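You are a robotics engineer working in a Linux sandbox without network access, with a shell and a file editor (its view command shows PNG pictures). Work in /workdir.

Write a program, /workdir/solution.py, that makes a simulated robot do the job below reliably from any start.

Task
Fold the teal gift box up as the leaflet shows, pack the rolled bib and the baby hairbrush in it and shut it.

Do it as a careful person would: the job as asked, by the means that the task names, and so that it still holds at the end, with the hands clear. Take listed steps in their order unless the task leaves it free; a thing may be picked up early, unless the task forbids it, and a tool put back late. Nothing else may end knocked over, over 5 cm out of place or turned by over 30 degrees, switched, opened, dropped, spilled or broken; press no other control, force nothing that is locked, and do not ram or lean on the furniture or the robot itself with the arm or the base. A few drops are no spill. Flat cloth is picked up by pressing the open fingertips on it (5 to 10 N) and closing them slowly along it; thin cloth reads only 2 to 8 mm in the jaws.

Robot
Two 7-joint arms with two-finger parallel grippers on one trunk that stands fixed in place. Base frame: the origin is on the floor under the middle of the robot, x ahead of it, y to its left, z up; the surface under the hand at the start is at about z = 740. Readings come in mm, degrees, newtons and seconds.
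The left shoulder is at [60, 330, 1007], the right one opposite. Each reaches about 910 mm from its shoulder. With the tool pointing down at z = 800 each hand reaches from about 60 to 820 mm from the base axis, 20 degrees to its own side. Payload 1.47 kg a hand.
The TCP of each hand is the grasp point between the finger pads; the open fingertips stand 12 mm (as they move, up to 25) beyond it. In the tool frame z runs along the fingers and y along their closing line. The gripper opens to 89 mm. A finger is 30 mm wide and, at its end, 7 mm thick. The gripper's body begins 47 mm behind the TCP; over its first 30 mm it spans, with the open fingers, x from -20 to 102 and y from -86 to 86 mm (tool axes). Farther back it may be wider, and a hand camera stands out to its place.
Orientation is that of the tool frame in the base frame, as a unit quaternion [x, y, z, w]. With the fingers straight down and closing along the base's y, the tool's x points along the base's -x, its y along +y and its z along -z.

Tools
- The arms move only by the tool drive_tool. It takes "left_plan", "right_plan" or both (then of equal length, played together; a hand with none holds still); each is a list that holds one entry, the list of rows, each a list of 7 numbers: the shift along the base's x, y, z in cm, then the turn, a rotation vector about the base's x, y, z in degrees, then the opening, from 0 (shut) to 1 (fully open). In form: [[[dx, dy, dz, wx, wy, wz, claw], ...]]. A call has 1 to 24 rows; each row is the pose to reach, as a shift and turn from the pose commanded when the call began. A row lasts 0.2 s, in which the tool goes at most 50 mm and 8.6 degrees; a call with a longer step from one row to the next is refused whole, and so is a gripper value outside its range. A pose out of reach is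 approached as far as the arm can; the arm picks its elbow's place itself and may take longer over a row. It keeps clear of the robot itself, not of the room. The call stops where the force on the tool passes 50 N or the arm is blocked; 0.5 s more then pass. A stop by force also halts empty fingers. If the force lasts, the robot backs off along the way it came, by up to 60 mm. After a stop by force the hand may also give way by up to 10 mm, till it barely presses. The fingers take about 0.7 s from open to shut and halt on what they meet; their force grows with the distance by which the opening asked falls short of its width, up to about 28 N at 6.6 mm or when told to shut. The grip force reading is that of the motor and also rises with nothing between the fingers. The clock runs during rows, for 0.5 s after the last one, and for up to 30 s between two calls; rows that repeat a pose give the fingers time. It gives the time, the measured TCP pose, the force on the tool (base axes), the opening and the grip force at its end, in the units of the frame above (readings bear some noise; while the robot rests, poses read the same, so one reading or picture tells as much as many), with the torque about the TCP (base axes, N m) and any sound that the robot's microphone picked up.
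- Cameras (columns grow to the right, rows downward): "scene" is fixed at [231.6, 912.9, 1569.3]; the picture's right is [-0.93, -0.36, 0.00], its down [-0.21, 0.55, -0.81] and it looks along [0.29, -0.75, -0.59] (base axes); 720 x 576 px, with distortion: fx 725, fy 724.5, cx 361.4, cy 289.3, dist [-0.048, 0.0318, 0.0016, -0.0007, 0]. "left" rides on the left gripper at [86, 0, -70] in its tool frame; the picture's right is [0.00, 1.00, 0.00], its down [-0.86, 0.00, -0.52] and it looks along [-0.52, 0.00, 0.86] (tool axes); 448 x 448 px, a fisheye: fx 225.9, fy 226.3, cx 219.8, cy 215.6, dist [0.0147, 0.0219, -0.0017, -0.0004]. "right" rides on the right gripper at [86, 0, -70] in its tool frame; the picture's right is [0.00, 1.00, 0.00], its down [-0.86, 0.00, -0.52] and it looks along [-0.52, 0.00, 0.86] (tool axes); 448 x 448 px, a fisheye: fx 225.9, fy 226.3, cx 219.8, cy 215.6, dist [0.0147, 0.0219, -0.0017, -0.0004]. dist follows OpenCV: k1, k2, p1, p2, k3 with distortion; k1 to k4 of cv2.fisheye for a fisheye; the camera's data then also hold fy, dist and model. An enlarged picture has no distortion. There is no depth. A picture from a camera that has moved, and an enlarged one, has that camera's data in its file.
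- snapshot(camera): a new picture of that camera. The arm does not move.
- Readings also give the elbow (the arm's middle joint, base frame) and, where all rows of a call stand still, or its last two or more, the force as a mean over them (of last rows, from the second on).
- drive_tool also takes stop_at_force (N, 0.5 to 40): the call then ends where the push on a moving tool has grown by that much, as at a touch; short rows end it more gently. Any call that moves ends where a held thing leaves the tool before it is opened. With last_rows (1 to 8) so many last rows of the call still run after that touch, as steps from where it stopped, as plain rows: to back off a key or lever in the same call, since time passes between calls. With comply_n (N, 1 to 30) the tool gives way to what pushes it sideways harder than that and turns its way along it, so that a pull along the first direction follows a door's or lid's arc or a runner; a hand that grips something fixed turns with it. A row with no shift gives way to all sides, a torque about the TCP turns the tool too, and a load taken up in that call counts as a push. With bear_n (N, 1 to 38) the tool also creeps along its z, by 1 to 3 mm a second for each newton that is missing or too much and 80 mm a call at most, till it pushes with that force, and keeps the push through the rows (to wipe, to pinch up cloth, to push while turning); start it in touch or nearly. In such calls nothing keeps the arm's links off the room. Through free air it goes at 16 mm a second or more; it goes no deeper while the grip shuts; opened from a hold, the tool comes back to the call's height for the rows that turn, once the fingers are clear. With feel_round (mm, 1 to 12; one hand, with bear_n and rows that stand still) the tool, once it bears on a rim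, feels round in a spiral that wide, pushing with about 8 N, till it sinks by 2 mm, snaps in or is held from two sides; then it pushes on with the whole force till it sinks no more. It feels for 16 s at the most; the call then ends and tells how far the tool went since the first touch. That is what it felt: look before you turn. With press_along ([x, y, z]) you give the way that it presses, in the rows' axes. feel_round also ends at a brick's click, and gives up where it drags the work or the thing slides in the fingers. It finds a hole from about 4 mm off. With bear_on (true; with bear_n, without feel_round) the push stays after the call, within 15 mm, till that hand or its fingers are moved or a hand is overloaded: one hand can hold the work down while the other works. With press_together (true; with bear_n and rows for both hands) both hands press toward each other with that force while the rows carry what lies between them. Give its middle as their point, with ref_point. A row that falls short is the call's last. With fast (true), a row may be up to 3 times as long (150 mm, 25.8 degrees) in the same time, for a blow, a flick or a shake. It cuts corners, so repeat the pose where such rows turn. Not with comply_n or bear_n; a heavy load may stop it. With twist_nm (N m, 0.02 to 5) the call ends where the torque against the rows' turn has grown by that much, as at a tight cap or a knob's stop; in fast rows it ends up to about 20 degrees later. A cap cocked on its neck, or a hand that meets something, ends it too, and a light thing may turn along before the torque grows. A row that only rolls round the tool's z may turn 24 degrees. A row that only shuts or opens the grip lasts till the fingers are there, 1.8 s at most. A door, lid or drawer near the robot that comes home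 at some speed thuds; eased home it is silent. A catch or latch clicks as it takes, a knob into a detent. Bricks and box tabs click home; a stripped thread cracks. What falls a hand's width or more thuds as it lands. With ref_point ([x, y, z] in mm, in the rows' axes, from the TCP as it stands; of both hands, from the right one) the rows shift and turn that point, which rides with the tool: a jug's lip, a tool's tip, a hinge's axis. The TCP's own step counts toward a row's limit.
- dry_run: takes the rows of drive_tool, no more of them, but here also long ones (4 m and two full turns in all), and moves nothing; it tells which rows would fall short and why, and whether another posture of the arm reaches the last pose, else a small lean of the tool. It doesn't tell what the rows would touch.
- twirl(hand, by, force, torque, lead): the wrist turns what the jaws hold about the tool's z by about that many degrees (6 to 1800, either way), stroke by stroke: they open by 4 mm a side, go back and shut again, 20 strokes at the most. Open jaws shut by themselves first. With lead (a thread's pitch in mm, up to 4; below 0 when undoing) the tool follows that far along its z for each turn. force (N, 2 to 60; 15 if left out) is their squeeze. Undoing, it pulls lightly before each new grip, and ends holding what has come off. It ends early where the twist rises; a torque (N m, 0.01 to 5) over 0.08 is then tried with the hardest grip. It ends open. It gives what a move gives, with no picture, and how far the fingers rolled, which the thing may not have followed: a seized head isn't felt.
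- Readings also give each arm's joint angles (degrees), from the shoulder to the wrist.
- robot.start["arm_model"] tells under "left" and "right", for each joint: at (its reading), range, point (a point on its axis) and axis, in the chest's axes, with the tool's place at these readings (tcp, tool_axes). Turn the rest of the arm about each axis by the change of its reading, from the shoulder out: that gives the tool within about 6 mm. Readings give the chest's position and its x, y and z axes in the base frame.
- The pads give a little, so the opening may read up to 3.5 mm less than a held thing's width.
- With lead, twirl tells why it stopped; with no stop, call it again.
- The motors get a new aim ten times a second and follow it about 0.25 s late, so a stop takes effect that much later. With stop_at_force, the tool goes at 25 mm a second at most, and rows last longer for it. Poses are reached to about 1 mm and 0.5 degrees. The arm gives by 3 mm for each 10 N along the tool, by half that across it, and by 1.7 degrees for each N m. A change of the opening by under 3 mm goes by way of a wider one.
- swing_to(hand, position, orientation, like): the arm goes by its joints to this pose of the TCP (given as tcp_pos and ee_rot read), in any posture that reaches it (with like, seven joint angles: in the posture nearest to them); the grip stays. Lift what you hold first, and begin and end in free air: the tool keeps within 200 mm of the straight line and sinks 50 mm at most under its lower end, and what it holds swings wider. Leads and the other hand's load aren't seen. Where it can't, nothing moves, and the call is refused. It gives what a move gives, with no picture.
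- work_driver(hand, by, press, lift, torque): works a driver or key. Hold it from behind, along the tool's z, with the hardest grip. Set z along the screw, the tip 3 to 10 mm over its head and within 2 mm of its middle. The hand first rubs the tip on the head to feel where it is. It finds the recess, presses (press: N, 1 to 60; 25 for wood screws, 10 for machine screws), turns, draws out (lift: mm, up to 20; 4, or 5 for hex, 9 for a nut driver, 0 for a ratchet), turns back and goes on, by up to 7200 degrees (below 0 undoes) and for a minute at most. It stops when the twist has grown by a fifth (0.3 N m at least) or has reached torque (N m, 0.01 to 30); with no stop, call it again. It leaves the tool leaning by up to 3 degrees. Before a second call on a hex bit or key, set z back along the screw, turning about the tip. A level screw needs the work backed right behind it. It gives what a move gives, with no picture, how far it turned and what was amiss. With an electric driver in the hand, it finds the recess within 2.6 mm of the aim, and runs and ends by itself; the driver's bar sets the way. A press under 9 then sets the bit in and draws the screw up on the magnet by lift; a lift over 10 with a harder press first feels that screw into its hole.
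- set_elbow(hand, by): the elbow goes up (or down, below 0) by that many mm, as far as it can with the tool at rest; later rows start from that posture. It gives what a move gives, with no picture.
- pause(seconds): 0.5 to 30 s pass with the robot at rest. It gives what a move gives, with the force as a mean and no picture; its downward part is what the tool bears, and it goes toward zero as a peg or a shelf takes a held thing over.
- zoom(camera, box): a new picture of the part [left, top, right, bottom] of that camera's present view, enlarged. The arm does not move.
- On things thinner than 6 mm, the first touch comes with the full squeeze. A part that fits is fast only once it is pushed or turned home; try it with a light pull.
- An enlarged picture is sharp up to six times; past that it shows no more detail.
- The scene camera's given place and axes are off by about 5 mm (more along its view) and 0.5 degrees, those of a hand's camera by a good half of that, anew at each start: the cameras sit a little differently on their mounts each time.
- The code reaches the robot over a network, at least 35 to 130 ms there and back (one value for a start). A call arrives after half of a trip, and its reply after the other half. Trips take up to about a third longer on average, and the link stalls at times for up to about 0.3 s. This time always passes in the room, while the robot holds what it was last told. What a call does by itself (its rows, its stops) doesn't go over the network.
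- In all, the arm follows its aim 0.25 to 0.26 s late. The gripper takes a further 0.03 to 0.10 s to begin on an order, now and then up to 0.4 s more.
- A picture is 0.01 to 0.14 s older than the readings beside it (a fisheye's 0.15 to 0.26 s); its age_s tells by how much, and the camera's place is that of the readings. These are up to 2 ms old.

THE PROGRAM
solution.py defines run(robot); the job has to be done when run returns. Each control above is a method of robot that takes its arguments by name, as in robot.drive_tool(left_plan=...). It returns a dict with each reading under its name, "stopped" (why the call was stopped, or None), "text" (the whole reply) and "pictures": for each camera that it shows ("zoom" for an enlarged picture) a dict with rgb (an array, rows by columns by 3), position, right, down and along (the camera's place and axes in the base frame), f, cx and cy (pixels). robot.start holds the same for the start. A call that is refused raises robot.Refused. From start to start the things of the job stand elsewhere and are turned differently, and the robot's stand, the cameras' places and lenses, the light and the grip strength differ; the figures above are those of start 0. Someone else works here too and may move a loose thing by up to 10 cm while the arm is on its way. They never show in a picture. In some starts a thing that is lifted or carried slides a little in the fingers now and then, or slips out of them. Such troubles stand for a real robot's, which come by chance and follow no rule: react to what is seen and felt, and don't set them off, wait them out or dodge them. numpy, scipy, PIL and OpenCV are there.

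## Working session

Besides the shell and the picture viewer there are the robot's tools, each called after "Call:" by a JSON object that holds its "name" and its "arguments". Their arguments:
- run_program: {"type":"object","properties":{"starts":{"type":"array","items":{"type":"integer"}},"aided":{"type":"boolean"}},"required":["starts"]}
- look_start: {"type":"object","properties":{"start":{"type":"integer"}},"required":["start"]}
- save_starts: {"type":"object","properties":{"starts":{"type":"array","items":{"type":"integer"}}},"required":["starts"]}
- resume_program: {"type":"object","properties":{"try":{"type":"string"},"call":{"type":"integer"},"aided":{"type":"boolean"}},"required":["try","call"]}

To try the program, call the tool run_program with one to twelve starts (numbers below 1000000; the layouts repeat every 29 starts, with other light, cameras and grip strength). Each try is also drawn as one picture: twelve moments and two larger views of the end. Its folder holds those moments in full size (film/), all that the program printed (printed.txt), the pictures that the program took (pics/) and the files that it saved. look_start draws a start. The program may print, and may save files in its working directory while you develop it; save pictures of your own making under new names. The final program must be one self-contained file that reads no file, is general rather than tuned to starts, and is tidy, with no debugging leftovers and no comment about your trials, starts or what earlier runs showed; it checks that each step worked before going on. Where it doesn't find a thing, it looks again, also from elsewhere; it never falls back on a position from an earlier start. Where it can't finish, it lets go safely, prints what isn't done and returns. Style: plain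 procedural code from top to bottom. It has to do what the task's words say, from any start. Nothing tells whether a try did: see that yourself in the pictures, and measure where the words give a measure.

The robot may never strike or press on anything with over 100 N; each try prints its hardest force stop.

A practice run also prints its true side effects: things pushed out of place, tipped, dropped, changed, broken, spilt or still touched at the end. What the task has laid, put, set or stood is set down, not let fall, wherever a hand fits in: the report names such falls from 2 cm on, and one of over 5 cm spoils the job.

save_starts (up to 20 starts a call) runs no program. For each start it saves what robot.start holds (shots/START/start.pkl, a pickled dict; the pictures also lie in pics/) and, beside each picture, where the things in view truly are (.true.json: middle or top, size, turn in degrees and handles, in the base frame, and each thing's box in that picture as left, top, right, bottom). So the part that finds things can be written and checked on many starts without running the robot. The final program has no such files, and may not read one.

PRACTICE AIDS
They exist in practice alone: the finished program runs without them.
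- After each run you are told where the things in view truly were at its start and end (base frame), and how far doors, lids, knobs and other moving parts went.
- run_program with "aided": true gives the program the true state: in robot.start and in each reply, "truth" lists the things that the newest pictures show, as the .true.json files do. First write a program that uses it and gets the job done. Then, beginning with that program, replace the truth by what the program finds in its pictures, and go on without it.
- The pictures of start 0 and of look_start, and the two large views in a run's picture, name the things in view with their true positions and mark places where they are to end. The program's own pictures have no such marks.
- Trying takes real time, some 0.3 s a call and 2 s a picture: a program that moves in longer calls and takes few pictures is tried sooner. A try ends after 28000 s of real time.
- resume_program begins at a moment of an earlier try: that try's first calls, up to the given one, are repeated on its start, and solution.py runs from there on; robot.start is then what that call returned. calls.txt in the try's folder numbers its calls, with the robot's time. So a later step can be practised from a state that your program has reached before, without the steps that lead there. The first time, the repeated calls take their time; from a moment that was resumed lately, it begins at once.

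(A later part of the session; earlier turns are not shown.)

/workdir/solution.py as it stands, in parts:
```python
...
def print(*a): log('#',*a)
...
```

```bash
cd /workdir; sed -E 's/ ns=.*//' runs/095*/log.txt | cut -c1-150 | head -80; cat runs/095*/printed.txt | head -30
```

```text
== 2 fold the far side up t22.6 |box 0 0 1 y0.0 t0 
  see(pin) t28 [563.5  55.8  -2.1] n832 mis 0/4091 err -0.5 -0.8 y-0.1 
  see(pin) t32 [563.4  55.9  -2. ] n832 mis 2/3562 err -1.6 -0.8 y-0.0 
# Could not fold the far side up: INJECTED fold_panel 6
  see(pin) t60 [556.1  55.4  -1.3] n820 mis 0/4113 err -1.0 -0.4 y-0.3 fs=21/20
  see(pin) t65 [556.   55.5  -1.3] n842 mis 1/3650 err -1.0 -0.5 y-0.3 fs=22/20
  see(fold_panel) t85 [555.5  55.5  -1.3] n702 mis 3/3347 err -0.5 -0.5 y-0.3 fs=82/82
== 3 fold the near side up t85.0 |box 1 1 1 y0.3 t0 fs=82
  see(fold_panel) t117 [556.4  55.3  -1.5] n514 mis 4/3134 err -0.6 -0.3 y0.5 fs=82/82
== 4 turn the far front ear in t116.8 |box 1 0 1 y-0.5 t0
# Could not turn the far front ear in: INJECTED sweep_ear 9
  see(pin) t132 [552.4  48.7  -1.7] n550 mis 2/3450 err -1.6 -0.6 y0.3 ffe=40/36 fs=79/80
  see(pin) t137 [553.   48.7  -1.6] n520 mis 6/3024 err -1.1 -0.6 y0.4 fs=79/80
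  see(fold_ear) t150 [552.5  49.   -1.7] n544 mis 5/3046 err -1.5 -0.9 y0.3 ffe=81/79 fs=75/76
== 5 turn the near front ear in t150.4 |box 2 1 1 y-0.3 t0
  see(fold_ear) t164 [552.9  48.6  -1.7] n582 mis 4/2999 err -1.1 -0.5 y0.3 fs=76/76 nfe=81/81
== 6 turn the far back ear in t164.2 |box 1 1 1 y-0.3 t0
  see(pin) t170 [553.9  46.9  -1.7] n528 mis 1/4605 err 0.9 1.1 y0.3 fs=76/76
  see(pin) t175 [554.   46.7  -1.6] n442 mis 2/4262 err 0.0 1.3 y0.4 fs=76/76
  see(fold_ear) t188 [553.6  46.9  -1.6] n432 mis 3/4110 err -0.4 1.1 y0.4 fbe=80/80 fs=78/78
== 7 turn the near back ear in t188.3 |box 0 -1 1 y-0.4 t0
  see(fold_ear) t202 [553.9  48.   -1.6] n464 mis 1/4012 err -0.1 -0.0 y0.4 fs=78/78 nbe=80/81
== 8 crease the top of the front wall t201.5 |box 0 0 1 y-0.4 t0
  see(pin) t209 [552.2  48.5  -1.5] n670 mis 0/3956 err -0.9 -0.5 y0.5 fs=78/78
  see(pin) t214 [552.7  48.7  -1.6] n630 mis 2/3430 err -1.3 -0.7 y0.4 fs=78/78
# Could not crease the top of the front wall: INJECTED curl_inner_wall 3
  see(pin) t244 [552.7  30.4  -1.3] n618 mis 0/3545 err -1.3 0.6 y-0.3 fs=78/78
  see(pin) t249 [552.9  30.7  -1.3] n636 mis 3/3421 err -1.1 0.3 y-0.3 fs=78/78
  see(curl_inner_wall) t274 [553.3  30.8  -1.2] n546 mis 3/2607 err -0.7 0.2 y-0.2 fs=78/78
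== 9 fold the front wall up and lock it t273.9 |box 1 -0 1 y0.2 t0 wt=92 iw=4
# Could not fold the front wall up and lock it: INJECTED stand_front_up 7
  see(pin) t316 [553.3  17.7  -1. ] n472 mis 17/2817 err -0.7 0.3 y0.0 fs=80/80 fw=30/30
  see(pin) t321 [555.   16.9  -1.7] n460 mis 15/2501 err 1.0 1.1 y-0.7 fs=82/80 fw=27/30
   ! heard: click, click
  see(lock_front) t356 [553.   16.8  -1.2] n346 mis 3/1919 err -1.0 0.2 y-0.2 fs=88/89 fw=89/90
== 10 fold the back wall up t356.2 |box 1 -0 1 y0.2 t0 fw=90 wt=83 iw=96
  see(pin) t363 [554.3  17.6  -1.3] n314 mis 0/3422 err 0.3 -0.6 y-0.3 
  see(turn_box) t367 [553.5  16.7  -1.1] n942 mis 0/1982 0/3281 err -0.5 0.3 y-0.1 
  see(turn_box) t388 [564.1  53.8  -1.8] n962 mis 0/1995 0/3231 err 0.1 0.2 y0.2 
  see(pin) t393 [564.4  54.5  -1.8] n332 mis 0/3434 err 0.4 -0.5 y0.2 
  see(pin) t398 [564.8  54.2  -2. ] n312 mis 0/3412 err 0.8 -0.3 y0.0 
  see(pin) t425 [564.6  54.   -2.1] n458 mis 1/3297 err -0.4 0.0 y-0.1 
  see(pin) t430 [563.7  53.8  -1.7] n400 mis 3/2908 err -1.2 1.2 y0.3 
# Could not fold the back wall up: INJECTED tip_tray 14
  see(raise_back) t447 [564.   54.4  -1.7] n894 mis 0/2138 0/3403 err -0.0 0.6 y0.3 bw=15/15 b=1/0
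  see(pin) t452 [563.1  53.9  -1.7] n458 mis 0/3563 err -0.9 1.1 y0.3 bw=15/15
  see(pin) t457 [563.6  54.   -1.7] n476 mis 2/3048 err -0.5 -2.0 y0.3 b=16/15
  see(raise_back) t479 [563.6  53.7  -1.7] n574 mis 4/2756 err -0.9 -15.7 y0.3 b=38/38
== 11 fold the lid's flap t479.0 |box 1 16 49 y-0.3 t38 fw=90 wt=85 iw=94 bw=38
  see(pin) t486 [564.1  53.5  -1.7] n434 mis 4/2464 err -0.3 -15.5 y0.3 b=40/38
  see(pin) t491 [564.4  53.4  -1.7] n438 mis 4/1970 err -0.1 -15.4 y0.3 b=40/38
# Could not fold the lid's flap: INJECTED fold_panel 9
  see(pin) t520 [564.6  59.2  -1.5] n340 mis 3/2280 err 0.2 -13.2 y-0.5 b=38/36 f=16/23
  see(pin) t525 [564.8  59.   -1.6] n334 mis 3/1876 err 0.5 -13.0 y-0.6 b=36/36 f=16/23
  see(fold_panel) t539 [564.7  59.   -1.6] n302 mis 3/1608 err 0.3 -13.0 y-0.6 b=35/36 f=59/58
== 12 fold the lid's far wing t538.7 |box -0 13 46 y0.6 t36 fw=90 wt=85 iw=94 bw=36 f=58
  see(fold_panel) t568 [564.9  58.8  -1.6] n234 mis 4/1488 err 0.5 -12.8 y0.4 b=36/36 fw=95/94 f=60/58
== 13 fold the lid's near wing t567.6 |box -1 13 46 y-0.4 t36 fw=90 wt=85 iw=94 bw=36 f=58
# Could not fold the lid's near wing: INJECTED fold_panel 7
  see(pin) t596 [567.7  60.5  -0.7] n242 mis 4/1977 err 0.5 -12.5 y0.3 b=35/35 fw=94/94 f=59/58 nw=22/22
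  see(pin) t600 [567.5  60.4  -0.7] n206 mis 3/1495 err 0.4 -12.5 y0.3 b=35/35 fw=95/94 f=59/58 nw=23/22
  see(fold_panel) t617 [567.5  60.6  -0.7] n156 mis 3/1352 err 0.4 -12.7 y0.3 b=35/35 fw=94/94 f=60/58 nw=92/92
== 14 set the box level t617.3 |box -0 13 46 y-0.3 t35 fw=90 wt=85 iw=94 bw=35 f=58
  see(level_box) t624 [567.   61.2  -0.5] n602 mis 0/1472 0/2857 err -0.1 -13.2 y0.5 b=35/35 fw=95/94 f=59/58 nw=93/92
  see(level_box) t639 [566.9  62.2  -0.3] n638 mis 0/2132 0/2041 err -0.1 0.8 y-0.3 bw=35/34 fw=95/94 f=59/58 nw=91/90
== end |box 0 -1 1 y0.3 t0 fw=90 wt=85 iw=94 bw=34 f=58
```

```bash
cd /workdir; cat src/p3.py
```

```text
# ---------------------------------------------------------------- looking over the table

def way_over(hand, target):
    """The poses on the way to target, high enough to pass over the box.
    A wide turn of the wrist goes by way of the camera facing ahead."""
    start = S.aim[hand]
    points = to_base(np.vstack([corners for corners, _ in folded(S.folds).values()] + [panel_points(S.folds)]))
    apart = np.linalg.norm((points[:, None] - np.linspace(start.at, target.at, 20))[..., :2], axis=2)
    height = points[apart.min(1) < 110, 2].max(initial=S.table) + 36
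    way = [lifted(end, max(0, height - end.at[2])) for end in (start, target)]
    if (target.turn * start.turn.inv()).magnitude() > np.radians(120):
        way.insert(1, base_pose(Z, -Z, X, target.opening)._replace(at=(way[0].at + way[1].at) / 2))
    return [reachable(hand, p) for p in way + [target]]


def travel(targets):
    """Go to poses in the air; a hand that draws back to its own side goes first."""
    def draws_back(hand):
        start, end = (p.at - p.turn.apply(Z * WRIST) for p in (S.aim[hand], targets[hand]))
        return (end - start)[1] * SIDEWAYS[hand] > 0

    first = [hand for hand in targets if draws_back(hand)]
    for hands in (first, [hand for hand in targets if hand not in first]):
        if hands:
            move({hand: way_over(hand, targets[hand]) for hand in hands}, hold=1, free=True)


def note_things(views):
    for name in LOOKS:
        see_thing(name, views)


def search_table(name):
    """Look for a thing from several places all over the table."""
    if name in S.fallen:
        S.fallen[name] = FLAT
    for x, y, tilt in ((520, 130, 0), (470, 420, 0), (740, 450, 25), (740, 200, 25)):
        travel({hand: base_pose(vec(x, y * SIDEWAYS[hand], S.table + 240), lean(-X, tilt), X)
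                for hand in HANDS})
        if see_thing(name, [look(hand) for hand in HANDS]):
            return
    raise Hitch(f"the {name} is nowhere to be seen")


def survey():
    """Find everything. Seeing the blank from opposite sides also shows how the cameras sit."""
    move({hand: S.aim[hand]._replace(at=vec(460, 250 * SIDEWAYS[hand], S.table + 290), opening=0)
          for hand in HANDS}, free=True)
    views = []
    for x, toward, tilt, roll in ((540, -X, 22, -160), (560, X, 0, 15)):
        for hand in HANDS:
            swing(hand, base_pose(vec(x, 210 * SIDEWAYS[hand], S.table + 260), lean(toward, tilt), toward),
                  [15, 15, 0, 100, 0, 80, roll])
        wait(.5)
        views += [look(hand) for hand in HANDS]
    find_blank(views)
    fit_box(views, calibrate=True)
    if fit_box(views, calibrate=True) < 800 or not box_fits(views):
        S.mounts = {hand: np.zeros(6) for hand in HANDS}
        raise Hitch("the flat blank was not seen clearly")
    S.edge = find_edge(views)
    note_things(views)
    for name in LOOKS:
        if name not in S.things:
            search_table(name)
    S.clutter = find_clutter(views)


def overview():
    """Pictures of the whole box from both hands."""
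    x, y, _ = to_base((0, 65, 0))
    travel({hand: base_pose(vec(np.clip(x, 430, 560), y + 130 * sy, S.table + 250), lean(Y * sy, 12), Y * sy)
            for hand, sy in SIDEWAYS.items()})
    return [look(hand) for hand in HANDS]


# ---------------------------------------------------------------- carrying the bib and the brush

def outside(name, area):
    """How far a thing's middle lies outside an area round the box."""
    return gap(S.things[name][None], S.place[None], area)[0, 0]


def grip_point(name):
    """Where the fingertips go by a thing, in its own frame: clear of a raised head and of the box's ears."""
    place, rest = S.things[name], S.fallen.get(name, FLAT)
    x = GRIPS[name][0] - max(0, rest[0]) / 2
    if name == "bib" and outside(name, BOX_AREA) < 0:
        x = np.clip((S.place - place) @ vec(cos(place[2]), sin(place[2]), 0), -25, 25)
    x, _, z = underside(rest, x)
    return vec(x, 0, max(0, z - 8))


def grasp_pose(name, hand):
    """The open hand round a thing, and by how much it has to lean to reach there."""
    place, thickness = S.things[name], GRIPS[name][1]
    axis = vec(cos(place[2]), sin(place[2]), 0)
    spot = placed([grip_point(name)], place[None], 1)[0, 0]
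    axis *= np.sign(axis @ (spot - shoulder(hand)))
    leans = grid(np.arange(0, 46, 3), spread(24, 3))
    for ahead, aside in sorted(leans, key=lambda a: a[0] + 2.5 * abs(a[1])):
        along = unit(-Z + axis * tan(ahead) + np.cross(Z, axis) * tan(aside))
        if reach_short(hand, spot - along * WRIST) < 0:
            tip = spot + Z * (1.5 + 15 * sin(ahead) + (thickness / 2 + 7) * abs(sin(aside)))
            return base_pose(tip, along, axis, thickness)._replace(opening=thickness + 24), ahead + abs(aside)
    raise Hitch(f"the {name} lies out of reach")


def nearer_hand(place):
    return min(HANDS, key=lambda hand: reach_short(hand, vec(*place[:2], 0)))


def hover_over(name):
    """Bring the nearer hand over a thing and look till it is right above it."""
    for _ in range(5):
        place = S.things[name]
        hand = nearer_hand(place)
        aside = SIDEWAYS[other(hand)]
        y = aside * max(300, aside * place[1] + 320, aside * S.place[1] + 280)
        travel({other(hand): base_pose(vec(500, y, S.table + 240), lean(Y * aside, 12), Y * aside),
                hand: lifted(grasp_pose(name, hand)[0], HOVER)})
        if not see_thing(name, [look(hand)], place):
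            search_table(name)
        elif np.linalg.norm((S.things[name] - place)[:2]) < 15:
            return hand
    raise Hitch(f"the {name} could not be made out")


def pick(name):
    """Take hold of a thing where it lies; gives the hand."""
    hand = hover_over(name)
    for _ in range(3):
        place = S.things[name]
        travel({hand: lifted(grasp_pose(name, hand)[0], 70)})
        if not see_thing(name, [look(hand)], place):
            raise Hitch(f"the {name} is no longer under the hand")
        if np.linalg.norm((S.things[name] - place)[:2]) < 8:
            break
    floor = 3 * (outside(name, BOX_AREA if S.locked else BLANK_AREA) < 0)
    grasp = lifted(grasp_pose(name, hand)[0], floor)
    if move({hand: [lifted(grasp, 60), grasp]}, step=15, stop_at_force=8):
        if measured(hand).at[2] > grasp.at[2] + 5 + min(30, grip_point(name)[2]):
            raise Hitch(f"a finger met something beside the {name}")
        move({hand: lifted(measured(hand), 2)})
    around = S.aim[hand]
    move({hand: around._replace(opening=0)}, hold=3)
    if not .5 < width(hand) / GRIPS[name][1] < (2.6 if name in S.fallen else 1.4):
        move({hand: around}, hold=2)
        raise Hitch(f"the {name} is not between the fingers")
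    height = floor + grip_point(name)[2] + (around.at - grasp.at)[2]
    S.held = SimpleNamespace(name=name, hand=hand, origin=S.aim[hand], height=height)
    return hand


def set_down(target):
    """Lower the held thing onto target and let go. False if something is in its way.
    A thing that is held aslant turns level in the fingers as it is pressed down."""
    hand, name = S.held.hand, S.held.name
    move({hand: way_over(hand, lifted(target, CARRY + S.held.height))}, step=35, free=True)
    if move({hand: lifted(target, -1)}, step=15, stop_at_force=16 if name in S.fallen else 6):
        if measured(hand).at[2] > target.at[2] + 20 + S.held.height / 3:
            return False
    S.held = None
    move({hand: S.aim[hand]._replace(opening=max(width(hand), GRIPS[name][1]) + 16)}, hold=3, free=True)
    move({hand: reachable(hand, lifted(S.aim[hand], HOVER))}, hold=1, free=True)
    return True


def carry(name, goal, floor=0):
    """Move a thing to a goal (x, y, heading of its long axis either way) and look at it there."""
    hand = pick(name)
    place, grasp = S.things[name], S.held.origin
    axis = vec(cos(place[2]), sin(place[2]), 0)
    ahead = vec(cos(goal[2]), sin(goal[2]), 0) @ (vec(*goal[:2], 0) - shoulder(hand))
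    change = goal[2] - place[2] + 180 * (ahead * (axis @ grasp.turn.apply(X)) < 0)
    turn = Rotation.from_rotvec(Z * change, degrees=True)
    at = vec(*goal[:2], floor - S.held.height) + turn.apply(grasp.at - vec(*place[:2], 0))
    target = Pose(at, turn * grasp.turn, 0)
    move({hand: lifted(grasp, 12)}, step=6)
    move({hand: lifted(grasp, CARRY)}, step=20)
    if width(hand) < .5 * GRIPS[name][1]:
        raise Hitch(f"the {name} slipped out")
    if not set_down(target):
        raise Hitch(f"the {name} met something on its way down")
    S.things[name] = vec(*goal[:2], place[2] + change)
    if name in S.fallen:
        S.fallen[name] = FLAT
    if not see_thing(name, [look(hand)], S.things[name]):
        S.fallen[name] = FLAT
        raise Hitch(f"the {name} is not where it was put")


def free_spot(name, box_places):
    """A clear place near the thing, in easy reach and away from the box at all these places."""
    start = S.things[name]
    spots = grid(np.arange(300, 740, 20), start[1] + spread(300, 20), [0, -45, 45])
    outlines = placed(rim(72, 45, 0, squareness=.3), spots, 1)
    points = outlines.reshape(-1, 3)
    room = np.minimum(gap(points, box_places, WORK_AREA).min(0), past_edge(points))
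    for place in [place for thing, place in S.things.items() if thing != name]:
        room = np.minimum(room, gap(points, place[None], THING_AREA)[0])
    room = np.minimum(room.reshape(len(spots), -1).min(1),
                      gap(S.clutter, spots, THING_AREA).min(1, initial=99) - 15)
    far = reach_short(nearer_hand(start), spots) + 20
    cost = (np.linalg.norm(spots[:, :2] - start[:2], axis=1) + abs(spots[:, 2]) / 3
            + 3 * np.maximum(0, 20 - room) + 1000 * ((room < 0) | (far > 0)))
    if cost.min() > 1000:
        raise Hitch(f"there is no free spot for the {name}")
    return spots[np.argmin(cost)]


def bring_near(name):
    """Move a thing that only a leaning hand reaches to where an upright one can take it."""
    if grasp_pose(name, nearer_hand(S.things[name]))[1] > 15:
        carry(name, free_spot(name, S.place[None]))


# ---------------------------------------------------------------- a place to work

def way_to(places):
    """The places that the blank passes when it is slid to these."""
    return [S.place + (places - S.place) * t for t in (.25, .5, .75, 1)]


def in_the_way(points, places):
    """How deep points lie in the blank's way to each place, or in the fingers' way there."""
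    gaps = [gap(points, passed, BLANK_AREA) for passed in way_to(places)[:-1]] + [gap(points, places, WORK_AREA)]
    return np.maximum(0, 6 - np.min(gaps, 0).min(1, initial=99))


def awkwardness(places, margin):
    """By how many mm each place fails to suit the folding, with a margin for error."""
    wrists = {S.F: [(172, -93, 0), (135, -213, 0), (0, -205, 0), (0, 85, 0)],
              S.L: [(135, 213, 0), (160, 308, 0), (0, 435, 0), (0, 10, 0)]}
    faults = [reach_short(hand, placed(spots, places, S.side)) for hand, spots in wrists.items()]
    lifted_edges = past_edge(placed([(-149.5, -6, 0), (-137, 215, 0)], places, S.side))
    faults.append(np.minimum(lifted_edges + 8, 16 - lifted_edges))
    faults.append(-past_edge(placed([(-80, -130, 0), (-80, 270, 0)], places, S.side)))
    faults.append(2 * abs(places[:, 2:]) - 32)
    return np.maximum(0, np.hstack(faults) + margin).sum(1)


def choose_place():
    """Where to fold the box, and the things that have to make way for it."""
    places = np.r_[S.place[None], grid(np.arange(400, 640, 6), spread(230, 10), spread(12, 4))]
    stays = np.arange(len(places)) == 0
    cost = (30 * awkwardness(places, np.where(stays, 0, 7)[:, None]) + 3 * abs(places[:, 2])
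            + np.maximum(0, 460 - places[:, 0]) + 80 * ~stays
            + np.linalg.norm((places - S.place) * (1, 1, 3), axis=1) / 2)
    best = np.argsort(cost)[:1500]
    places, cost = places[best], cost[best]
    near = gap(S.clutter, places[::50], WORK_AREA).min(0) < 100
    cost += 25 * in_the_way(S.clutter[near], places)
    blocking = {name: in_the_way(placed(rim(68, 23, 0, squareness=.3), place[None], 1)[0], places)
                + in_the_way(placed(rim(74, 29, 0, squareness=.3), place[None], 1)[0], places) * ~stays[best]
                for name, place in S.things.items()}
    choice = np.argmin(cost + 150 * sum(depth > 0 for depth in blocking.values()))
    return places[choice], [name for name, depth in blocking.items() if depth[choice] > 0]


def slide_blank(goal, push=12):
    """Slide the flat blank to goal under a fingertip of each hand."""
    count = int(np.linalg.norm((goal - S.place) * (1, 1, 5)) / 6) + 3
    way = S.place + (goal - S.place) * np.linspace(0, 1, count)[:, None]
    spots = {}
    for hand, end, ys in ((S.F, -158, (-100, -30)), (S.L, 285, (225, 160, 100))):
        options = np.r_[[(0, end, 3)], grid([0, 65, -65], ys, [3])]
        faults = np.maximum(20 - past_edge(placed(options, way, S.side)),
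                            reach_short(hand, placed(options + 93 * outward(hand), way, S.side))).max(0)
        merit = abs(options[:, 1]) - abs(options[:, 0]) / 3 - 50 * np.maximum(0, faults)
        spots[hand] = options[np.argmax(merit)]

    def touching(hand):
        return finger(spots[hand], outward(hand), 20)

    travel({hand: lifted(touching(hand), 80) for hand in HANDS})
    see_box([look(hand) for hand in HANDS])
    if np.linalg.norm(S.place - way[0]) > 10:
        return
    move({hand: lifted(touching(hand), 5) for hand in HANDS}, free=True)
    move({hand: [touching(hand), loaded(hand, touching(hand), Z * push)] for hand in HANDS}, step=5)
    paths = {hand: [] for hand in HANDS}
    for place in way[1:]:
        before = {hand: touching(hand).at for hand in HANDS}
        S.place = place
        for hand in HANDS:
            heading = unit(touching(hand).at - before[hand] + 1e-6) @ box_axes(place)
            paths[hand].append(loaded(hand, touching(hand), push * (Z - .37 * heading)))
    move({hand: paths[hand] + [loaded(hand, touching(hand), Z * push)] for hand in HANDS})
    move({hand: [touching(hand), lifted(touching(hand), 70)] for hand in HANDS}, free=True)


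def arrange():
    """Bring the blank to where both hands can work all round it."""
    for _ in range(7):
        views = overview()
        see_box(views)
        note_things(views)
        goal, blocking = choose_place()
        if blocking:
            carry(blocking[0], free_spot(blocking[0], np.vstack([S.place] + way_to(goal))))
        elif np.allclose(goal, S.place):
            for name in LOOKS:
                bring_near(name)
            S.bench = goal
            return
        else:
            slide_blank(goal)
    raise Hitch("the blank does not stay in a good place")


# ---------------------------------------------------------------- pinning the card

def lookout(hand, y):
    """The pose from which a hand looks down on the box while the other one works at y."""
    return pose(vec(0, y, 220) + outward(hand) * 75, lean(outward(hand), 12), outward(hand))


def inspect():
    """Look at the pinned box with the free hand."""
    hand = other(S.pin.hand)
    travel({hand: lookout(hand, S.pin.point[1])})
    see_box([look(hand)])


def pinning(load=(0, 0, 0)):
    return loaded(S.pin.hand, S.pin.pose, vec(*load) + Z * S.pin.push)


def unpin():
    if S.pin:
        hand, target, S.pin = S.pin.hand, S.pin.pose, None
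        move({hand: [target, lifted(target, 80)]}, step=20, free=True)


def pin(hand, point, push=25, tilt=25):
    """Press the card onto the table at a point, unless that hand does so already."""
    if S.pin and (S.pin.hand, S.pin.point) == (hand, point):
        return
    unpin()
    S.pin = SimpleNamespace(hand=hand, point=point, push=push, pose=None)
    travel({other(hand): lookout(other(hand), point[1]),
            hand: lifted(finger(point, outward(hand), tilt), 110 - point[2])})
    inspect()
    movable = not S.folds.get("base") if S.locked else "wall top" not in S.folds
    if movable and np.linalg.norm(S.place - S.bench) > 30:
        S.pin = None
        if S.locked:
            turn_box(0)
        else:
            arrange()
        return pin(hand, point, push, tilt)
    target = finger(point, outward(hand), tilt)
    move({hand: [lifted(target, 70 - point[2] / 2), lifted(target, 5)]}, free=True)
    S.pin.pose = target
    move({hand: [target, pinning()]}, step=6, hold=1)
    inspect()
    if np.linalg.norm(finger(point, outward(hand), tilt).at - target.at) > 8 or force(hand)[2] < push / 2:
        raise Hitch("the finger does not pin the card where it should")
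```

```bash
cd /workdir; cat src/p4.py
```

```text
# ---------------------------------------------------------------- folding

def edge_at(angle, length):
    """Where a panel's lower outer corner is, out from its hinge and above the table."""
    return vec(length * cos(angle) + 1.5 * sin(angle), 1.5 + length * sin(angle) - 1.5 * cos(angle))


def lift_edge(hand, at, out, length, torque, end, springy=16, push=16, rise=0):
    """Start a flat panel's fold: a finger pushes on its cut edge toward the hinge and climbs,
    so that friction takes the edge along. at(out, up) gives the finger's pose. The wall on
    which the panel hangs may rise with it by an angle."""
    holder, touch, trim = S.pin.hand, length + 6, 0

    def leaning(n):
        return {hand: loaded(hand, at(touch - trim, 0), Z * 2 + out * n), holder: pinning(-out * n * .7)}

    move({hand: [at(touch + 9, 90), at(touch + 9, 6)]}, free=True)
    for _ in range(3):
        move({hand: [at(touch + 9, 3), at(touch + 7, 1), at(touch + 6, 0), loaded(hand, at(touch + 5, 0), Z * 2),
                     loaded(hand, at(touch + 2, 0), Z * 2 + out), leaning(2)[hand]], holder: pinning()})
        move(leaning(push * .6), step=2, hold=2)
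        trim += np.clip((push * .6 - force(hand) @ out) / 1.4, -4, 4)
        move(leaning(push), step=2, hold=2)
        reached = 0
        for angles in ([0, 1, 2, 4, 6, 9, 12, 16, 20, 25, 30], np.linspace(30, end, 7)[1:]):
            paths = {hand: [], holder: []}
            for angle in angles:
                wall = np.interp(angle, [24, 42], [0, rise])
                effort = push * (1 - wall / 33)
                slant = wall + angle - np.degrees(np.arcsin(torque * min(1, angle / springy) / effort / length))
                load = effort * (out * cos(slant) + Z * sin(slant))
                u, z = edge_at(wall + angle, length) + 53 * vec(cos(wall) - 1, sin(wall)) - (0, .6 * wall)
                paths[hand].append(loaded(hand, at(u + 6 - trim - sin(angle), z), load))
                paths[holder].append(pinning(-out * (load @ out) * .7))
            move(paths, hold=2)
            if force(hand) @ unit(load) < 4:
                break
            reached = angles[-1]
        move({hand: [at(touch - trim + 8, z - 5), at(touch - trim + 16, 4)], holder: pinning()},
             step=15, free=True)
        if reached:
            return


def fold_panel(name, y, length, torque, end, dwell, enough):
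    """Crease a panel that lies flat by bending it to end, so that it springs back to enough."""
    hand, out = other(S.pin.hand), PANELS[name].outward
    hinge = vec(PANELS[name].hinge[0], y, 0)

    def at(u, z):
        if name == "flap":
            return pose(hinge + out * (u + 9) + Z * z, -Z, out)
        return finger(hinge + out * u + Z * z, outward(hand), 20)

    def pushing(angle):
        u, z = edge_at(angle, np.interp(angle, [80, 110], [length, length - 11]))
        load = out / max(z, 18) if angle < 60 else (out * sin(angle) - Z * cos(angle)) / np.hypot(u, z)
        return loaded(hand, at(u + np.interp(angle, [60, 85], [12, 6]),
                               max(3, z - np.interp(angle, [60, 85, 110], [15, 11, 0]))), load * torque)

    S.moved = [name]
    if S.folds.get(name, 0) < 14:
        lift_edge(hand, at, out, length, torque, 48)
    else:
        move({hand: [at(length + 22, 90), at(length + 22, 4)]}, free=True)
    move({hand: [pushing(15)] * 3 + [pushing(angle) for angle in (22, 30, 37, 44, 52, 60)]}, hold=2)
    move({hand: [pushing(angle) for angle in (*range(70, end - 5, 10), end - 4, end)]}, hold=2)
    wait(dwell)
    clear = max(24, edge_at(end * .45, length)[0] + 14)
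    move({hand: [pushing(angle) for angle in range(end - 20, min(90, end - 45), -15)]
          + [at(clear, 47), at(clear, 100)]}, free=True)
    S.folds[name] = end * CREASE_KEEPS
    inspect()
    if S.folds[name] < enough:
        raise Hitch(f"the {name} stays at only {S.folds[name]:.0f} degrees")


def fold_side(sx):
    pin(S.L, (0, 6, 3))
    fold_panel(END[sx] + " side", -6, 53, 170, 148, 7, 70)


def fold_wing(sx):
    pin(S.F, (0, 200, 3), 22)
    fold_panel(END[sx] + " wing", 215, 45, 150, 162, 3, 80)


def fold_flap():
    """The flap is creased only lightly: its spring against the front wall keeps the lid shut."""
    pin(S.F, (0, 200, 3), 22)
    fold_panel("flap", 272.5, 45, 200, 102, 3, 42)


def sweep_ear(hand, sx, start, end, dwell):
    """Turn an ear of a standing side inward with a finger, from the angle start to end."""
    out = outward(hand)

    def at(angle, clearance=0, up=0):
        along, behind = out * cos(angle) - X * sx * sin(angle), out * sin(angle) + X * sx * cos(angle)
        radius = np.interp(angle, [20, 45, 90, 145], [49, 44, 41, 36])
        half_finger = max(15 * abs(behind[1]) + 6 * abs(behind[0]), 7 * abs(behind[1]) + 13 * abs(behind[0]))
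        return finger(X * sx * 98 + out * 73.4 + along * radius + behind * (1.5 + half_finger + clearance)
                      + Z * (up + np.interp(angle, [-20, 45, 90], [4, 10, 12])), out, 20)

    move({hand: [at(start, 14, 70), at(start, 14, 2)]}, free=True)
    angles = (-20, -10, 0, 10, 20, 30, 45, 60, 75, 90, 105, 120, 135, 148, (148 + end) / 2, end)
    move({hand: [at(angle) for angle in angles if angle >= start]}, hold=1)
    wait(dwell)
    move({hand: [at(angle) for angle in (150, 130, 110, 90, 70)] + [at(65, up=70)]}, free=True)


def fold_ear(sx, wall):
    hand = S.F if wall == "front" else S.L
    name = f"{END[sx]} {wall} ear"
    pin(other(hand), (0, 6 if wall == "front" else -6, 3))
    S.moved = [name]
    sweep_ear(hand, sx, -20, 148, 2)
    S.folds[name] = 80
    inspect()
    if S.folds[name] < 45 or S.folds[END[sx] + " side"] < 68:
        raise Hitch(f"the {name} still stands out")
    S.folds[name] = 80


def curl_inner_wall():
    """Crease the top of the front wall while that still lies flat; standing, it has no room for it.
    Of the two hinges there, the inner one takes the crease if the wall rises a little with them."""
    pin(S.L, (0, 35, 3))
    hand, torque = S.F, 225

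    def at(u, z):
        return pose((0, -85.5 - u, z), -Z, -Y)

    def chain(wall, top, length=50):
        bend = wall + top - min(top / 2, 20)
        return (53 * vec(cos(wall), sin(wall)) + 7 * vec(cos(bend), sin(bend)) + edge_at(wall + top, length))

    def on_edge(wall, top):
        u, z = chain(wall, top)
        return loaded(hand, at(u + 6, max(2, z - 14)), -Y * torque / max(z, 35) * min(1, top / 30))

    def on_face(wall, top):
        u, z = chain(wall, top, 36)
        return loaded(hand, at(u + 6, z), -(Y * sin(wall + top) + Z * cos(wall + top)) * torque / 43)

    S.moved = ["wall top"]
    if S.folds.get("wall top", 0) < 12:
        lift_edge(hand, lambda u, z: at(u + 56.5, z), -Y, 53.5, torque, 54, 28, 14, 13)
    else:
        move({hand: [at(132, 90), at(132, 4)]}, free=True)
    move({hand: [on_edge(0, 12), on_edge(2, 22), on_edge(6, 32), on_edge(10, 42)], S.L: pinning(Y * 3)},
         step=6, hold=1)
    move({hand: [on_edge(10, 55), on_edge(10, 68), on_face(10, 80)]}, step=6, hold=1)
    move({hand: [on_face(8, 95), on_face(5, 110), on_face(0, 125)], S.L: pinning()}, step=6, hold=1)
    move({hand: [on_face(0, top) for top in (140, 155, 165)]}, step=6, hold=1)
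    wait(6)
    move({hand: [on_face(0, top) for top in (145, 125, 105, 85)] + [at(85, 50), at(85, 95)]}, free=True)
    S.folds.update({"wall top": 160 * CREASE_KEEPS, "inner wall": 6})
    inspect()
    if S.folds["wall top"] < 66:
        raise Hitch("the inner wall does not stand up")


def straighten_side(sx):
    def at(x, z):
        return pose((sx * (x + 15), -50, z), -Z, X)

    move({S.F: [pose((0, -120, 100), -Z, X), at(118, 90), at(118, 38), at(104, 38)]}, free=True)
    move({S.F: at(96.5, 38)}, step=3, hold=2)
    move({S.F: [at(118, 38), at(118, 90)]}, free=True)


def astride(y, z, opening, tilt):
    """The open front hand with its outer fingertip at y, z."""
    return pose(vec(0, y, z) + opening / 2 * vec(0, cos(tilt), sin(tilt)), lean(-Y, tilt), X, opening)


def stand_front_up():
    """Lift the front wall by the inner wall, then push it upright with the outer finger."""
    def holding(angle, opening, up=0):
        along = lean(Y, angle / 2)
        return pose(vec(0, -76.5 - 53 * cos(angle), 1.5 + 53 * sin(angle)) - along * (32 + up), along, X, opening)

    def pushing(angle, opening=88):
        tilt = np.interp(angle, [20, 60], [15, 30])
        radius, drop = np.interp(angle, [15, 60], [53, 42]), np.interp(angle, [15, 60], [11, 0])
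        y = -76.5 - radius * cos(angle) - 1.5 * sin(angle) + drop * tan(tilt) / 2
        return loaded(S.F, astride(y, 1.5 + radius * sin(angle) - drop, opening, tilt),
                      -4 * (Y * sin(angle) + Z * cos(angle)))

    travel({S.F: pose((0, -130, 170), -Z, X)})
    start = min(55, S.folds.get("front wall", 0) - 15)
    if start < 10:
        for sx in END:
            straighten_side(sx)
        move({S.F: [holding(0, 50, 50), holding(0, 50)]})
        move({S.F: holding(0, 0)}, hold=4)
        move({S.F: [holding(angle, 0) for angle in (4, 10, 18, 26, 34, 40)]}, hold=3)
        move({S.F: [holding(30, 0), holding(20, 0)]})
        move({S.F: astride(-155, 40, 88, 5)}, step=8)
        move({S.F: astride(-138, 4, 88, 15)}, step=10)
    else:
        move({S.F: [lifted(pushing(start), 70), pushing(start)]}, step=20)
    move({S.F: [pushing(angle) for angle in (15, 22, 30, 38, 46, 54, 62, 68, 74) if angle > start]},
         step=8, hold=1)
    move({S.F: [pushing(78, opening) for opening in (75, 60, 48)]}, step=8, hold=2)


def roll_inner_wall():
    """Turn the inner wall down with the inner finger and pinch it flat; True if that worked.
    Its tabs scrape over the floor, so the hand pulls as well, and rocks to ease the friction."""
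    for stage in ((-85, 36, 46, 25), (-84, 32, 44, 21), (-83, 27, 42, 16), (-81, 21, 37, 9), (-80, 14, 31, 0)):
        move({S.F: loaded(S.F, astride(*stage), Z * 4)}, step=4, turn_step=3, hold=1)
        if np.linalg.norm(force(S.F)) > 30:
            return False
    move({S.F: astride(-82, 6, 30, -2)}, step=4, hold=1)
    move({S.F: S.aim[S.F]._replace(opening=0)}, hold=3)
    for tilt in (-2, 7) * 5:
        pinch = astride(-78, 6, max(9, width(S.F) - 4), tilt)._replace(opening=0)
        move({S.F: loaded(S.F, pinch, Y * 18 - Z * 3), S.L: pinning(Z * 6 - Y * 12)},
             step=5, turn_step=3, hold=2)
        if width(S.F) < 12:
            break
    move({S.F: astride(-78, 6, width(S.F), 0)._replace(opening=0), S.L: pinning()}, step=5, hold=2)
    return width(S.F) < 12


def lock_front():
    """Stand the front wall up and roll the inner wall over the ears till its tabs click into the slots."""
    pin(S.L, (0, 35, 3))
    move({S.L: pinning()}, hold=1, bear_n=S.pin.push - 2, bear_on=True, press_along=[0, 0, -1])
    S.moved = ["front wall"]
    stand_front_up()
    flat = roll_inner_wall()
    move({S.F: lifted(S.aim[S.F], 2)._replace(opening=45)}, hold=2)
    move({S.F: lifted(S.aim[S.F], 75)}, free=True)
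    if flat and S.clicks < 2:
        seat = finger((0, -75, 56), -Y, 0)
        travel({S.F: lifted(seat, 25)})
        move({S.F: [seat, loaded(S.F, seat, Z * 15)]}, step=5, hold=3)
        move({S.F: [seat, lifted(seat, 25)]}, step=15, free=True)
    S.folds.update({"front wall": 90, "wall top": 85, "inner wall": 95 if flat else 40})
    inspect()
    if not (flat and S.clicks and S.folds["front wall"] > 62):
        raise Hitch("the tabs did not click into their slots")
    S.folds.update({name: 89.5 for name in S.folds if "side" in name or "front" in name})
    S.locked = True


def brace_front():
    """Lay the finger's slanting end on the front wall's outer edge: it holds the box down and back."""
    pin(S.F, (0, -78, 50), 18)


def raise_back():
    """Turn the back ears well in and fold the back wall against them. The wall is pinned and the
    tray tipped up onto it, so that the lid still lies on the table for its wings and flap."""
    def pushing(angle, push=0, clearance=0):
        normal, up = Z * sin(angle) - Y * cos(angle), Y * sin(angle) + Z * cos(angle)
        _, y, z = vec(0, 76.5, 1.5) + normal * (154.5 + clearance) + up * 36
        return loaded(S.F, reachable(S.F, cornering(y, z, 25 - angle / 4)), normal * push)

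    def tip_tray(angles, push):
        move({S.F: [pushing(angle, push) for angle in angles],
              S.L: [pinning(Y * cos(angle) * push / 2) for angle in angles]}, hold=2)

    if S.failures:
        S.moved = ["base", "back wall"]
        see_box(overview())
    if back_crease() < 9:
        brace_front()
        for sx in END:
            sweep_ear(S.L, sx, 60, 164, 3)
            S.folds[END[sx] + " back ear"] = 95
    pin(S.L, (0, 102, 3), tilt=35)
    start = S.folds.get("base", 0)
    travel({S.F: pushing(start, clearance=20)})
    move({S.F: [pushing(start, clearance=3), pushing(start, 8)]}, step=4, hold=1)
    tip_tray(np.linspace(start, 86, 22), 8)
    wait(4)
    tip_tray(np.linspace(86, 50, 10), 4)
    move({S.F: [pushing(44), pushing(40, clearance=10), pushing(40, clearance=50)]}, step=12, free=True)
    S.folds["base"], S.moved = 38, ["base"]
    inspect()
    if back_crease() < 28:
        raise Hitch("the back wall has not taken its crease")


def level_box():
    """Rock the box back onto its base by a wing. Its back wall then leans back with the lid."""
    def holding(angle, opening, up=0):
        along = lean(Y, 22 - angle)
        lid, inward = Y * cos(angle) + Z * sin(angle), Z * cos(angle) - Y * sin(angle)
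        return pose(vec(-91, 76.5, 1.5) + lid * 140 + inward * 20 - along * up, along, Y, opening)

    unpin()
    see_box(overview())
    end = S.folds["base"]
    if not end:
        return
    travel({S.L: holding(0, 45, 80)})
    move({S.L: holding(0, 45)})
    move({S.L: holding(0, 0)}, hold=4)
    if width(S.L) < 1.5:
        raise Hitch("the wing is not between the fingers")
    move({S.L: [holding(angle, 0) for angle in np.linspace(0, end, 12)[1:]]}, hold=2)
    move({S.L: holding(end, 45)}, hold=2)
    move({S.L: [holding(end, 45, 50), finger((0, 250, 230), Y)]}, free=True)
    S.folds.update({"base": 0, "back wall": end})
    see_box(overview())
    if S.folds["base"]:
        raise Hitch("the box still rests on its lid")


# ---------------------------------------------------------------- packing and shutting

def packed(name):
    """Whether a thing lies flat in the box, clear of where the wings and the flap come down."""
    half_length, half_width = {"bib": (65, 23), "brush": (67, 18)}[name]
    outline = to_box(placed(rim(half_length, half_width, 0, squareness=.5), S.things[name][None], 1)[0])
    return underside(S.fallen.get(name, FLAT), 0)[2] < 20 and np.all(abs(outline[:, :2] - (0, 2)) < (85, 56))


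def turn_box(angle, shift=(0, 0)):
    """Take the box by its front wall and turn it on the table. With the leaning lid toward
    the robot, the things go in low over the sides instead of high over the lid."""
    def gripping(opening, up=0):
        return pose((0, -73, 34 + up), -Z, X, opening)

    goal = S.bench + (*shift, angle * S.side)
    unpin()
    see_box(overview())
    travel({S.L: base_pose(vec(500, goal[1] + 280 * S.side, S.table + 240), -Z, Y * S.side),
            S.F: gripping(32, 45)})
    if move({S.F: gripping(32)}, step=15, stop_at_force=6):
        raise Hitch("a finger came down on the box")
    move({S.F: gripping(0)}, hold=3)
    if not 5 < width(S.F) < 16:
        raise Hitch("the front wall is not between the fingers")
    way = []
    for place in np.linspace(S.place, goal, 20)[1:]:
        S.place = place
        way.append(gripping(0))
    move({S.F: way}, hold=1)
    move({S.F: gripping(32)}, hold=2)
    move({S.F: gripping(32, 45)}, free=True)
    see_box(overview())
    if np.linalg.norm(S.place - goal) > 15:
        raise Hitch("the box did not follow the hand")


def pack(name, y):
    def look_round():
        views = overview()
        see_box(views)
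        if name in S.fallen:
            see_fallen(name, views)

    look_round()
    hover_over(name)
    if S.failures > 1 and packed(name):
        return
    if S.fallen.get(name) == FLAT and 0 < outside(name, BOX_AREA) < 60:
        away = (S.place - S.bench)[:2] + 70 * unit((S.place - S.things[name])[:2])
        turn_box(90, np.clip(away, (-40, -75), (25, 75)))   # makes room for the fingers
    bring_near(name)
    carry(name, vec(*to_base((0, y, 0))[:2], S.place[2]), 3)
    look_round()
    if not packed(name):
        raise Hitch(f"the {name} does not lie well in the box")


def pushing_lid(angle, deeper=0):
    """A finger on the lid's outside, with the lid at this angle from upright."""
    tilt, radius = np.interp(angle, [30, 66], [25, 0]), np.interp(angle, [0, 40], [95, 52])
    normal, lid = Y * cos(angle) + Z * sin(angle), Z * cos(angle) - Y * sin(angle)
    if angle >= 0:
        spot = vec(0, 76.5, 54.5) + lid * radius
    elif angle >= -25:
        spot = vec(0, 76.5, 1.5) + lid * np.interp(angle, [-25, 0], [174, 53 + radius])
    else:
        spot = vec(0, 76.5, 1.5) + lid * 196 + lean(Y, tilt) * 22
    tip = spot + normal * (1.5 - deeper) + (Y * cos(tilt) - Z * sin(tilt)) * 15
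    return loaded(S.L, pose(tip, lean(Y, tilt), Y), normal * 200 / radius * (angle > 0))


def push_lid(*angles, step):
    move({S.L: [pushing_lid(angle) for angle in angles]}, step=step, hold=1)
    if np.linalg.norm(force(S.L)) > 20:
        raise Hitch("the lid is jammed")


def stand_lid_up():
    """Get behind the leaning lid and push it upright, and the back wall with it."""
    angles = [angle for angle in range(-80, 1, 10) if angle > S.folds["back wall"] - 112]
    behind = pushing_lid(angles[0])
    travel({S.L: behind._replace(at=behind.at + box_axes(S.place) @ Y * 35)})
    push_lid(*angles, step=20)


def lid_gap():
    """Look by how many degrees the lid falls short of being shut."""
    def cost(state):
        return misfit(views, state) - (state["back wall"] + state["lid"]) / 4

    unpin()
    views = overview()
    states = [{"back wall": wall, "lid": lid, "flap": np.interp(wall + lid, [145, 155, 180], [60, 112, 88])}
              for wall in (*range(30, 81, 10), 89) for lid in (*range(0, 81, 10), 85, 91)]
    S.folds.update(min(states, key=cost))
    fit_box(views, ["back wall", "lid", "flap"])
    S.folds.update(min(states, key=cost))
    return 180 - S.folds["back wall"] - S.folds["lid"]


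def tuck_lid():
    """One hand pushes the lid over while the other backs the box and tucks the flap in."""
    brace_front()
    stand_lid_up()
    push_lid(10, 20, 30, 40, 48, step=20)
    brace, S.pin = S.pin.pose, None
    move({S.F: [brace, lifted(brace, 3), cornering(-96, 52, 25)]}, step=8, hold=1)
    move({S.F: [cornering(-94, 42, 25), cornering(-79, 35, 25)]}, step=5)
    push_lid(53, 58, 62, 66, step=8)
    move({S.F: [cornering(-105, 60, 20), cornering(-102, 76)]}, step=20)
    for y, z in ((-90, 73), (-82, 70), (-74, 68), (-64, 67)):
        move({S.F: loaded(S.F, cornering(y, z), -Y * 3)}, step=4, hold=1)
    for angle, y in ((70, -64), (74, -64), (78, -64), (81, -66), (84, -69)):
        move({S.F: loaded(S.F, cornering(y, 67), -Y * 3)})
        push_lid(angle, step=2)
    move({S.F: [cornering(-110, 75), cornering(-105, 40, 25), cornering(-79, 35, 25)]}, step=12)


def shut_lid():
    if lid_gap() > 25:
        tuck_lid()
    else:
        see_box([look(hand) for hand in HANDS])
        travel({S.L: lifted(pushing_lid(66), 25)})
    push_lid(84, 87, 90, step=2)
    move({S.L: lifted(S.aim[S.L], -np.clip(1.5 * (fingertip(S.L)[2] - 55.5), 0, 6))}, step=2)
    wait(5)
    move({S.L: [pushing_lid(90, -6), pushing_lid(90, -60)]}, step=8, free=True)
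    wait(3)
    if lid_gap() > 7:
        raise Hitch("the lid stands open")


# ---------------------------------------------------------------- the job

def back_off():
    """Put down what is held, let go of the card and lift both hands clear."""
    if S.pin and pins(S.pin.hand) and force(S.pin.hand)[2] > 8:
        move({S.pin.hand: S.pin.pose}, step=8)
    S.pin = None
    slipped = S.held and width(S.held.hand) < .5 * GRIPS[S.held.name][1] and S.held.hand
    if slipped:
        S.things[S.held.name][:2], S.fallen[S.held.name] = measured(slipped).at[:2], FLAT
        S.held = None
    if S.held:
        hand, origin = S.held.hand, S.held.origin
        move({hand: lifted(S.aim[hand], origin.at[2] + CARRY - S.aim[hand].at[2])})
        set_down(origin)
    for hand in HANDS:
        if S.aim[hand].opening < width(hand) - 1.5:
            move({hand: measured(hand)._replace(opening=width(hand) + 16)}, hold=3)
    for hand in sorted(HANDS, key=lambda hand: -measured(hand).at[2]):
        up = lifted(measured(hand), max(0, S.table + 250 - measured(hand).at[2]))
        aside = np.clip(200 - up.at[1] * SIDEWAYS[hand], 0, 90) * SIDEWAYS[hand]
        move({hand: [reachable(hand, p) for p in (up, up._replace(at=up.at + Y * aside))]}, step=25, free=True)
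    if slipped:
        note_things([look(slipped)])


def attempt(what, step, arguments):
    for S.failures in range(6):
        try:
            step(*arguments)
            return True
        except (Hitch, S.robot.Refused) as hitch:
            print(f"Could not {what}: {hitch}")
        for _ in range(3):
            try:
                back_off()
                break
            except (Hitch, S.robot.Refused) as hitch:
                print(f"While backing off: {hitch}")
    return False


STEPS = [
    ("find the blank, the bib and the hairbrush", survey),
    ("bring the blank and the things within reach", arrange),
    ("fold the far side up", fold_side, 1),
    ("fold the near side up", fold_side, -1),
    ("turn the far front ear in", fold_ear, 1, "front"),
    ("turn the near front ear in", fold_ear, -1, "front"),
    ("turn the far back ear in", fold_ear, 1, "back"),
    ("turn the near back ear in", fold_ear, -1, "back"),
    ("crease the top of the front wall", curl_inner_wall),
    ("fold the front wall up and lock it", lock_front),
    ("fold the back wall up", raise_back),
    ("fold the lid's flap", fold_flap),
    ("fold the lid's far wing", fold_wing, 1),
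    ("fold the lid's near wing", fold_wing, -1),
    ("set the box level", level_box),
    ("turn the lid out of the way", turn_box, 90),
    ("pack the bib", pack, "bib", 28),
    ("pack the hairbrush", pack, "brush", -26),
    ("turn the box back", turn_box, 0),
    ("shut the lid", shut_lid)]


def run(robot):
    begin(robot)
    for number, (what, step, *arguments) in enumerate(STEPS):
        if not attempt(what, step, arguments):
            print("Not done: " + "; ".join(entry[0] for entry in STEPS[number:]))
            return
    print("The box is folded, packed and shut.")
```

```bash
cd /workdir; rm -rf /tmp/src_095; cp -r src /tmp/src_095; echo > src/e.py; cat src/p[0-9].py > solution.py; awk 'length>115' solution.py | wc -l; python3 -m pyflakes solution.py 2>&1 | head; python3 - <<'E'
import ast,re
s=open('/workdir/solution.py').read()
t=ast.parse(s)
names=[n.name for n in t.body if isinstance(n,(ast.FunctionDef,ast.ClassDef))]+[x.id for n in t.body if isinstance(n,ast.Assign) for tg in n.targets for x in ast.walk(tg) if isinstance(x,ast.Name)]
for n in names:
    if len(re.findall(r'\b'+n+r'\b',s))<2: print('unused',n)
print(len(s.splitlines()))
print(re.findall(r'open\(|truth|pickle|imwrite|np\.save|np\.load',s))
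E
ls tmp | grep -i leaf
```

```text
0
python3.13: No module named pyflakes
unused run
1621
[]
--
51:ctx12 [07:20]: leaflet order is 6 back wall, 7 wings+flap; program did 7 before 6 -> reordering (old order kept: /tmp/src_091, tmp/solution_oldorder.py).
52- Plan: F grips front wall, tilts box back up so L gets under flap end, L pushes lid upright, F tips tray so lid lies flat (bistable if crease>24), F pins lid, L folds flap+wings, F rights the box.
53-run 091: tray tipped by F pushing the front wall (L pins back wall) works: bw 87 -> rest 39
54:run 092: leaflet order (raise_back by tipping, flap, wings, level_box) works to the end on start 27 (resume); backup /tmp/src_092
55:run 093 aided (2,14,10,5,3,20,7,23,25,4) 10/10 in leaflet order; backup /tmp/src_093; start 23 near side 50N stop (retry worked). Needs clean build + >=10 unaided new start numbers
```

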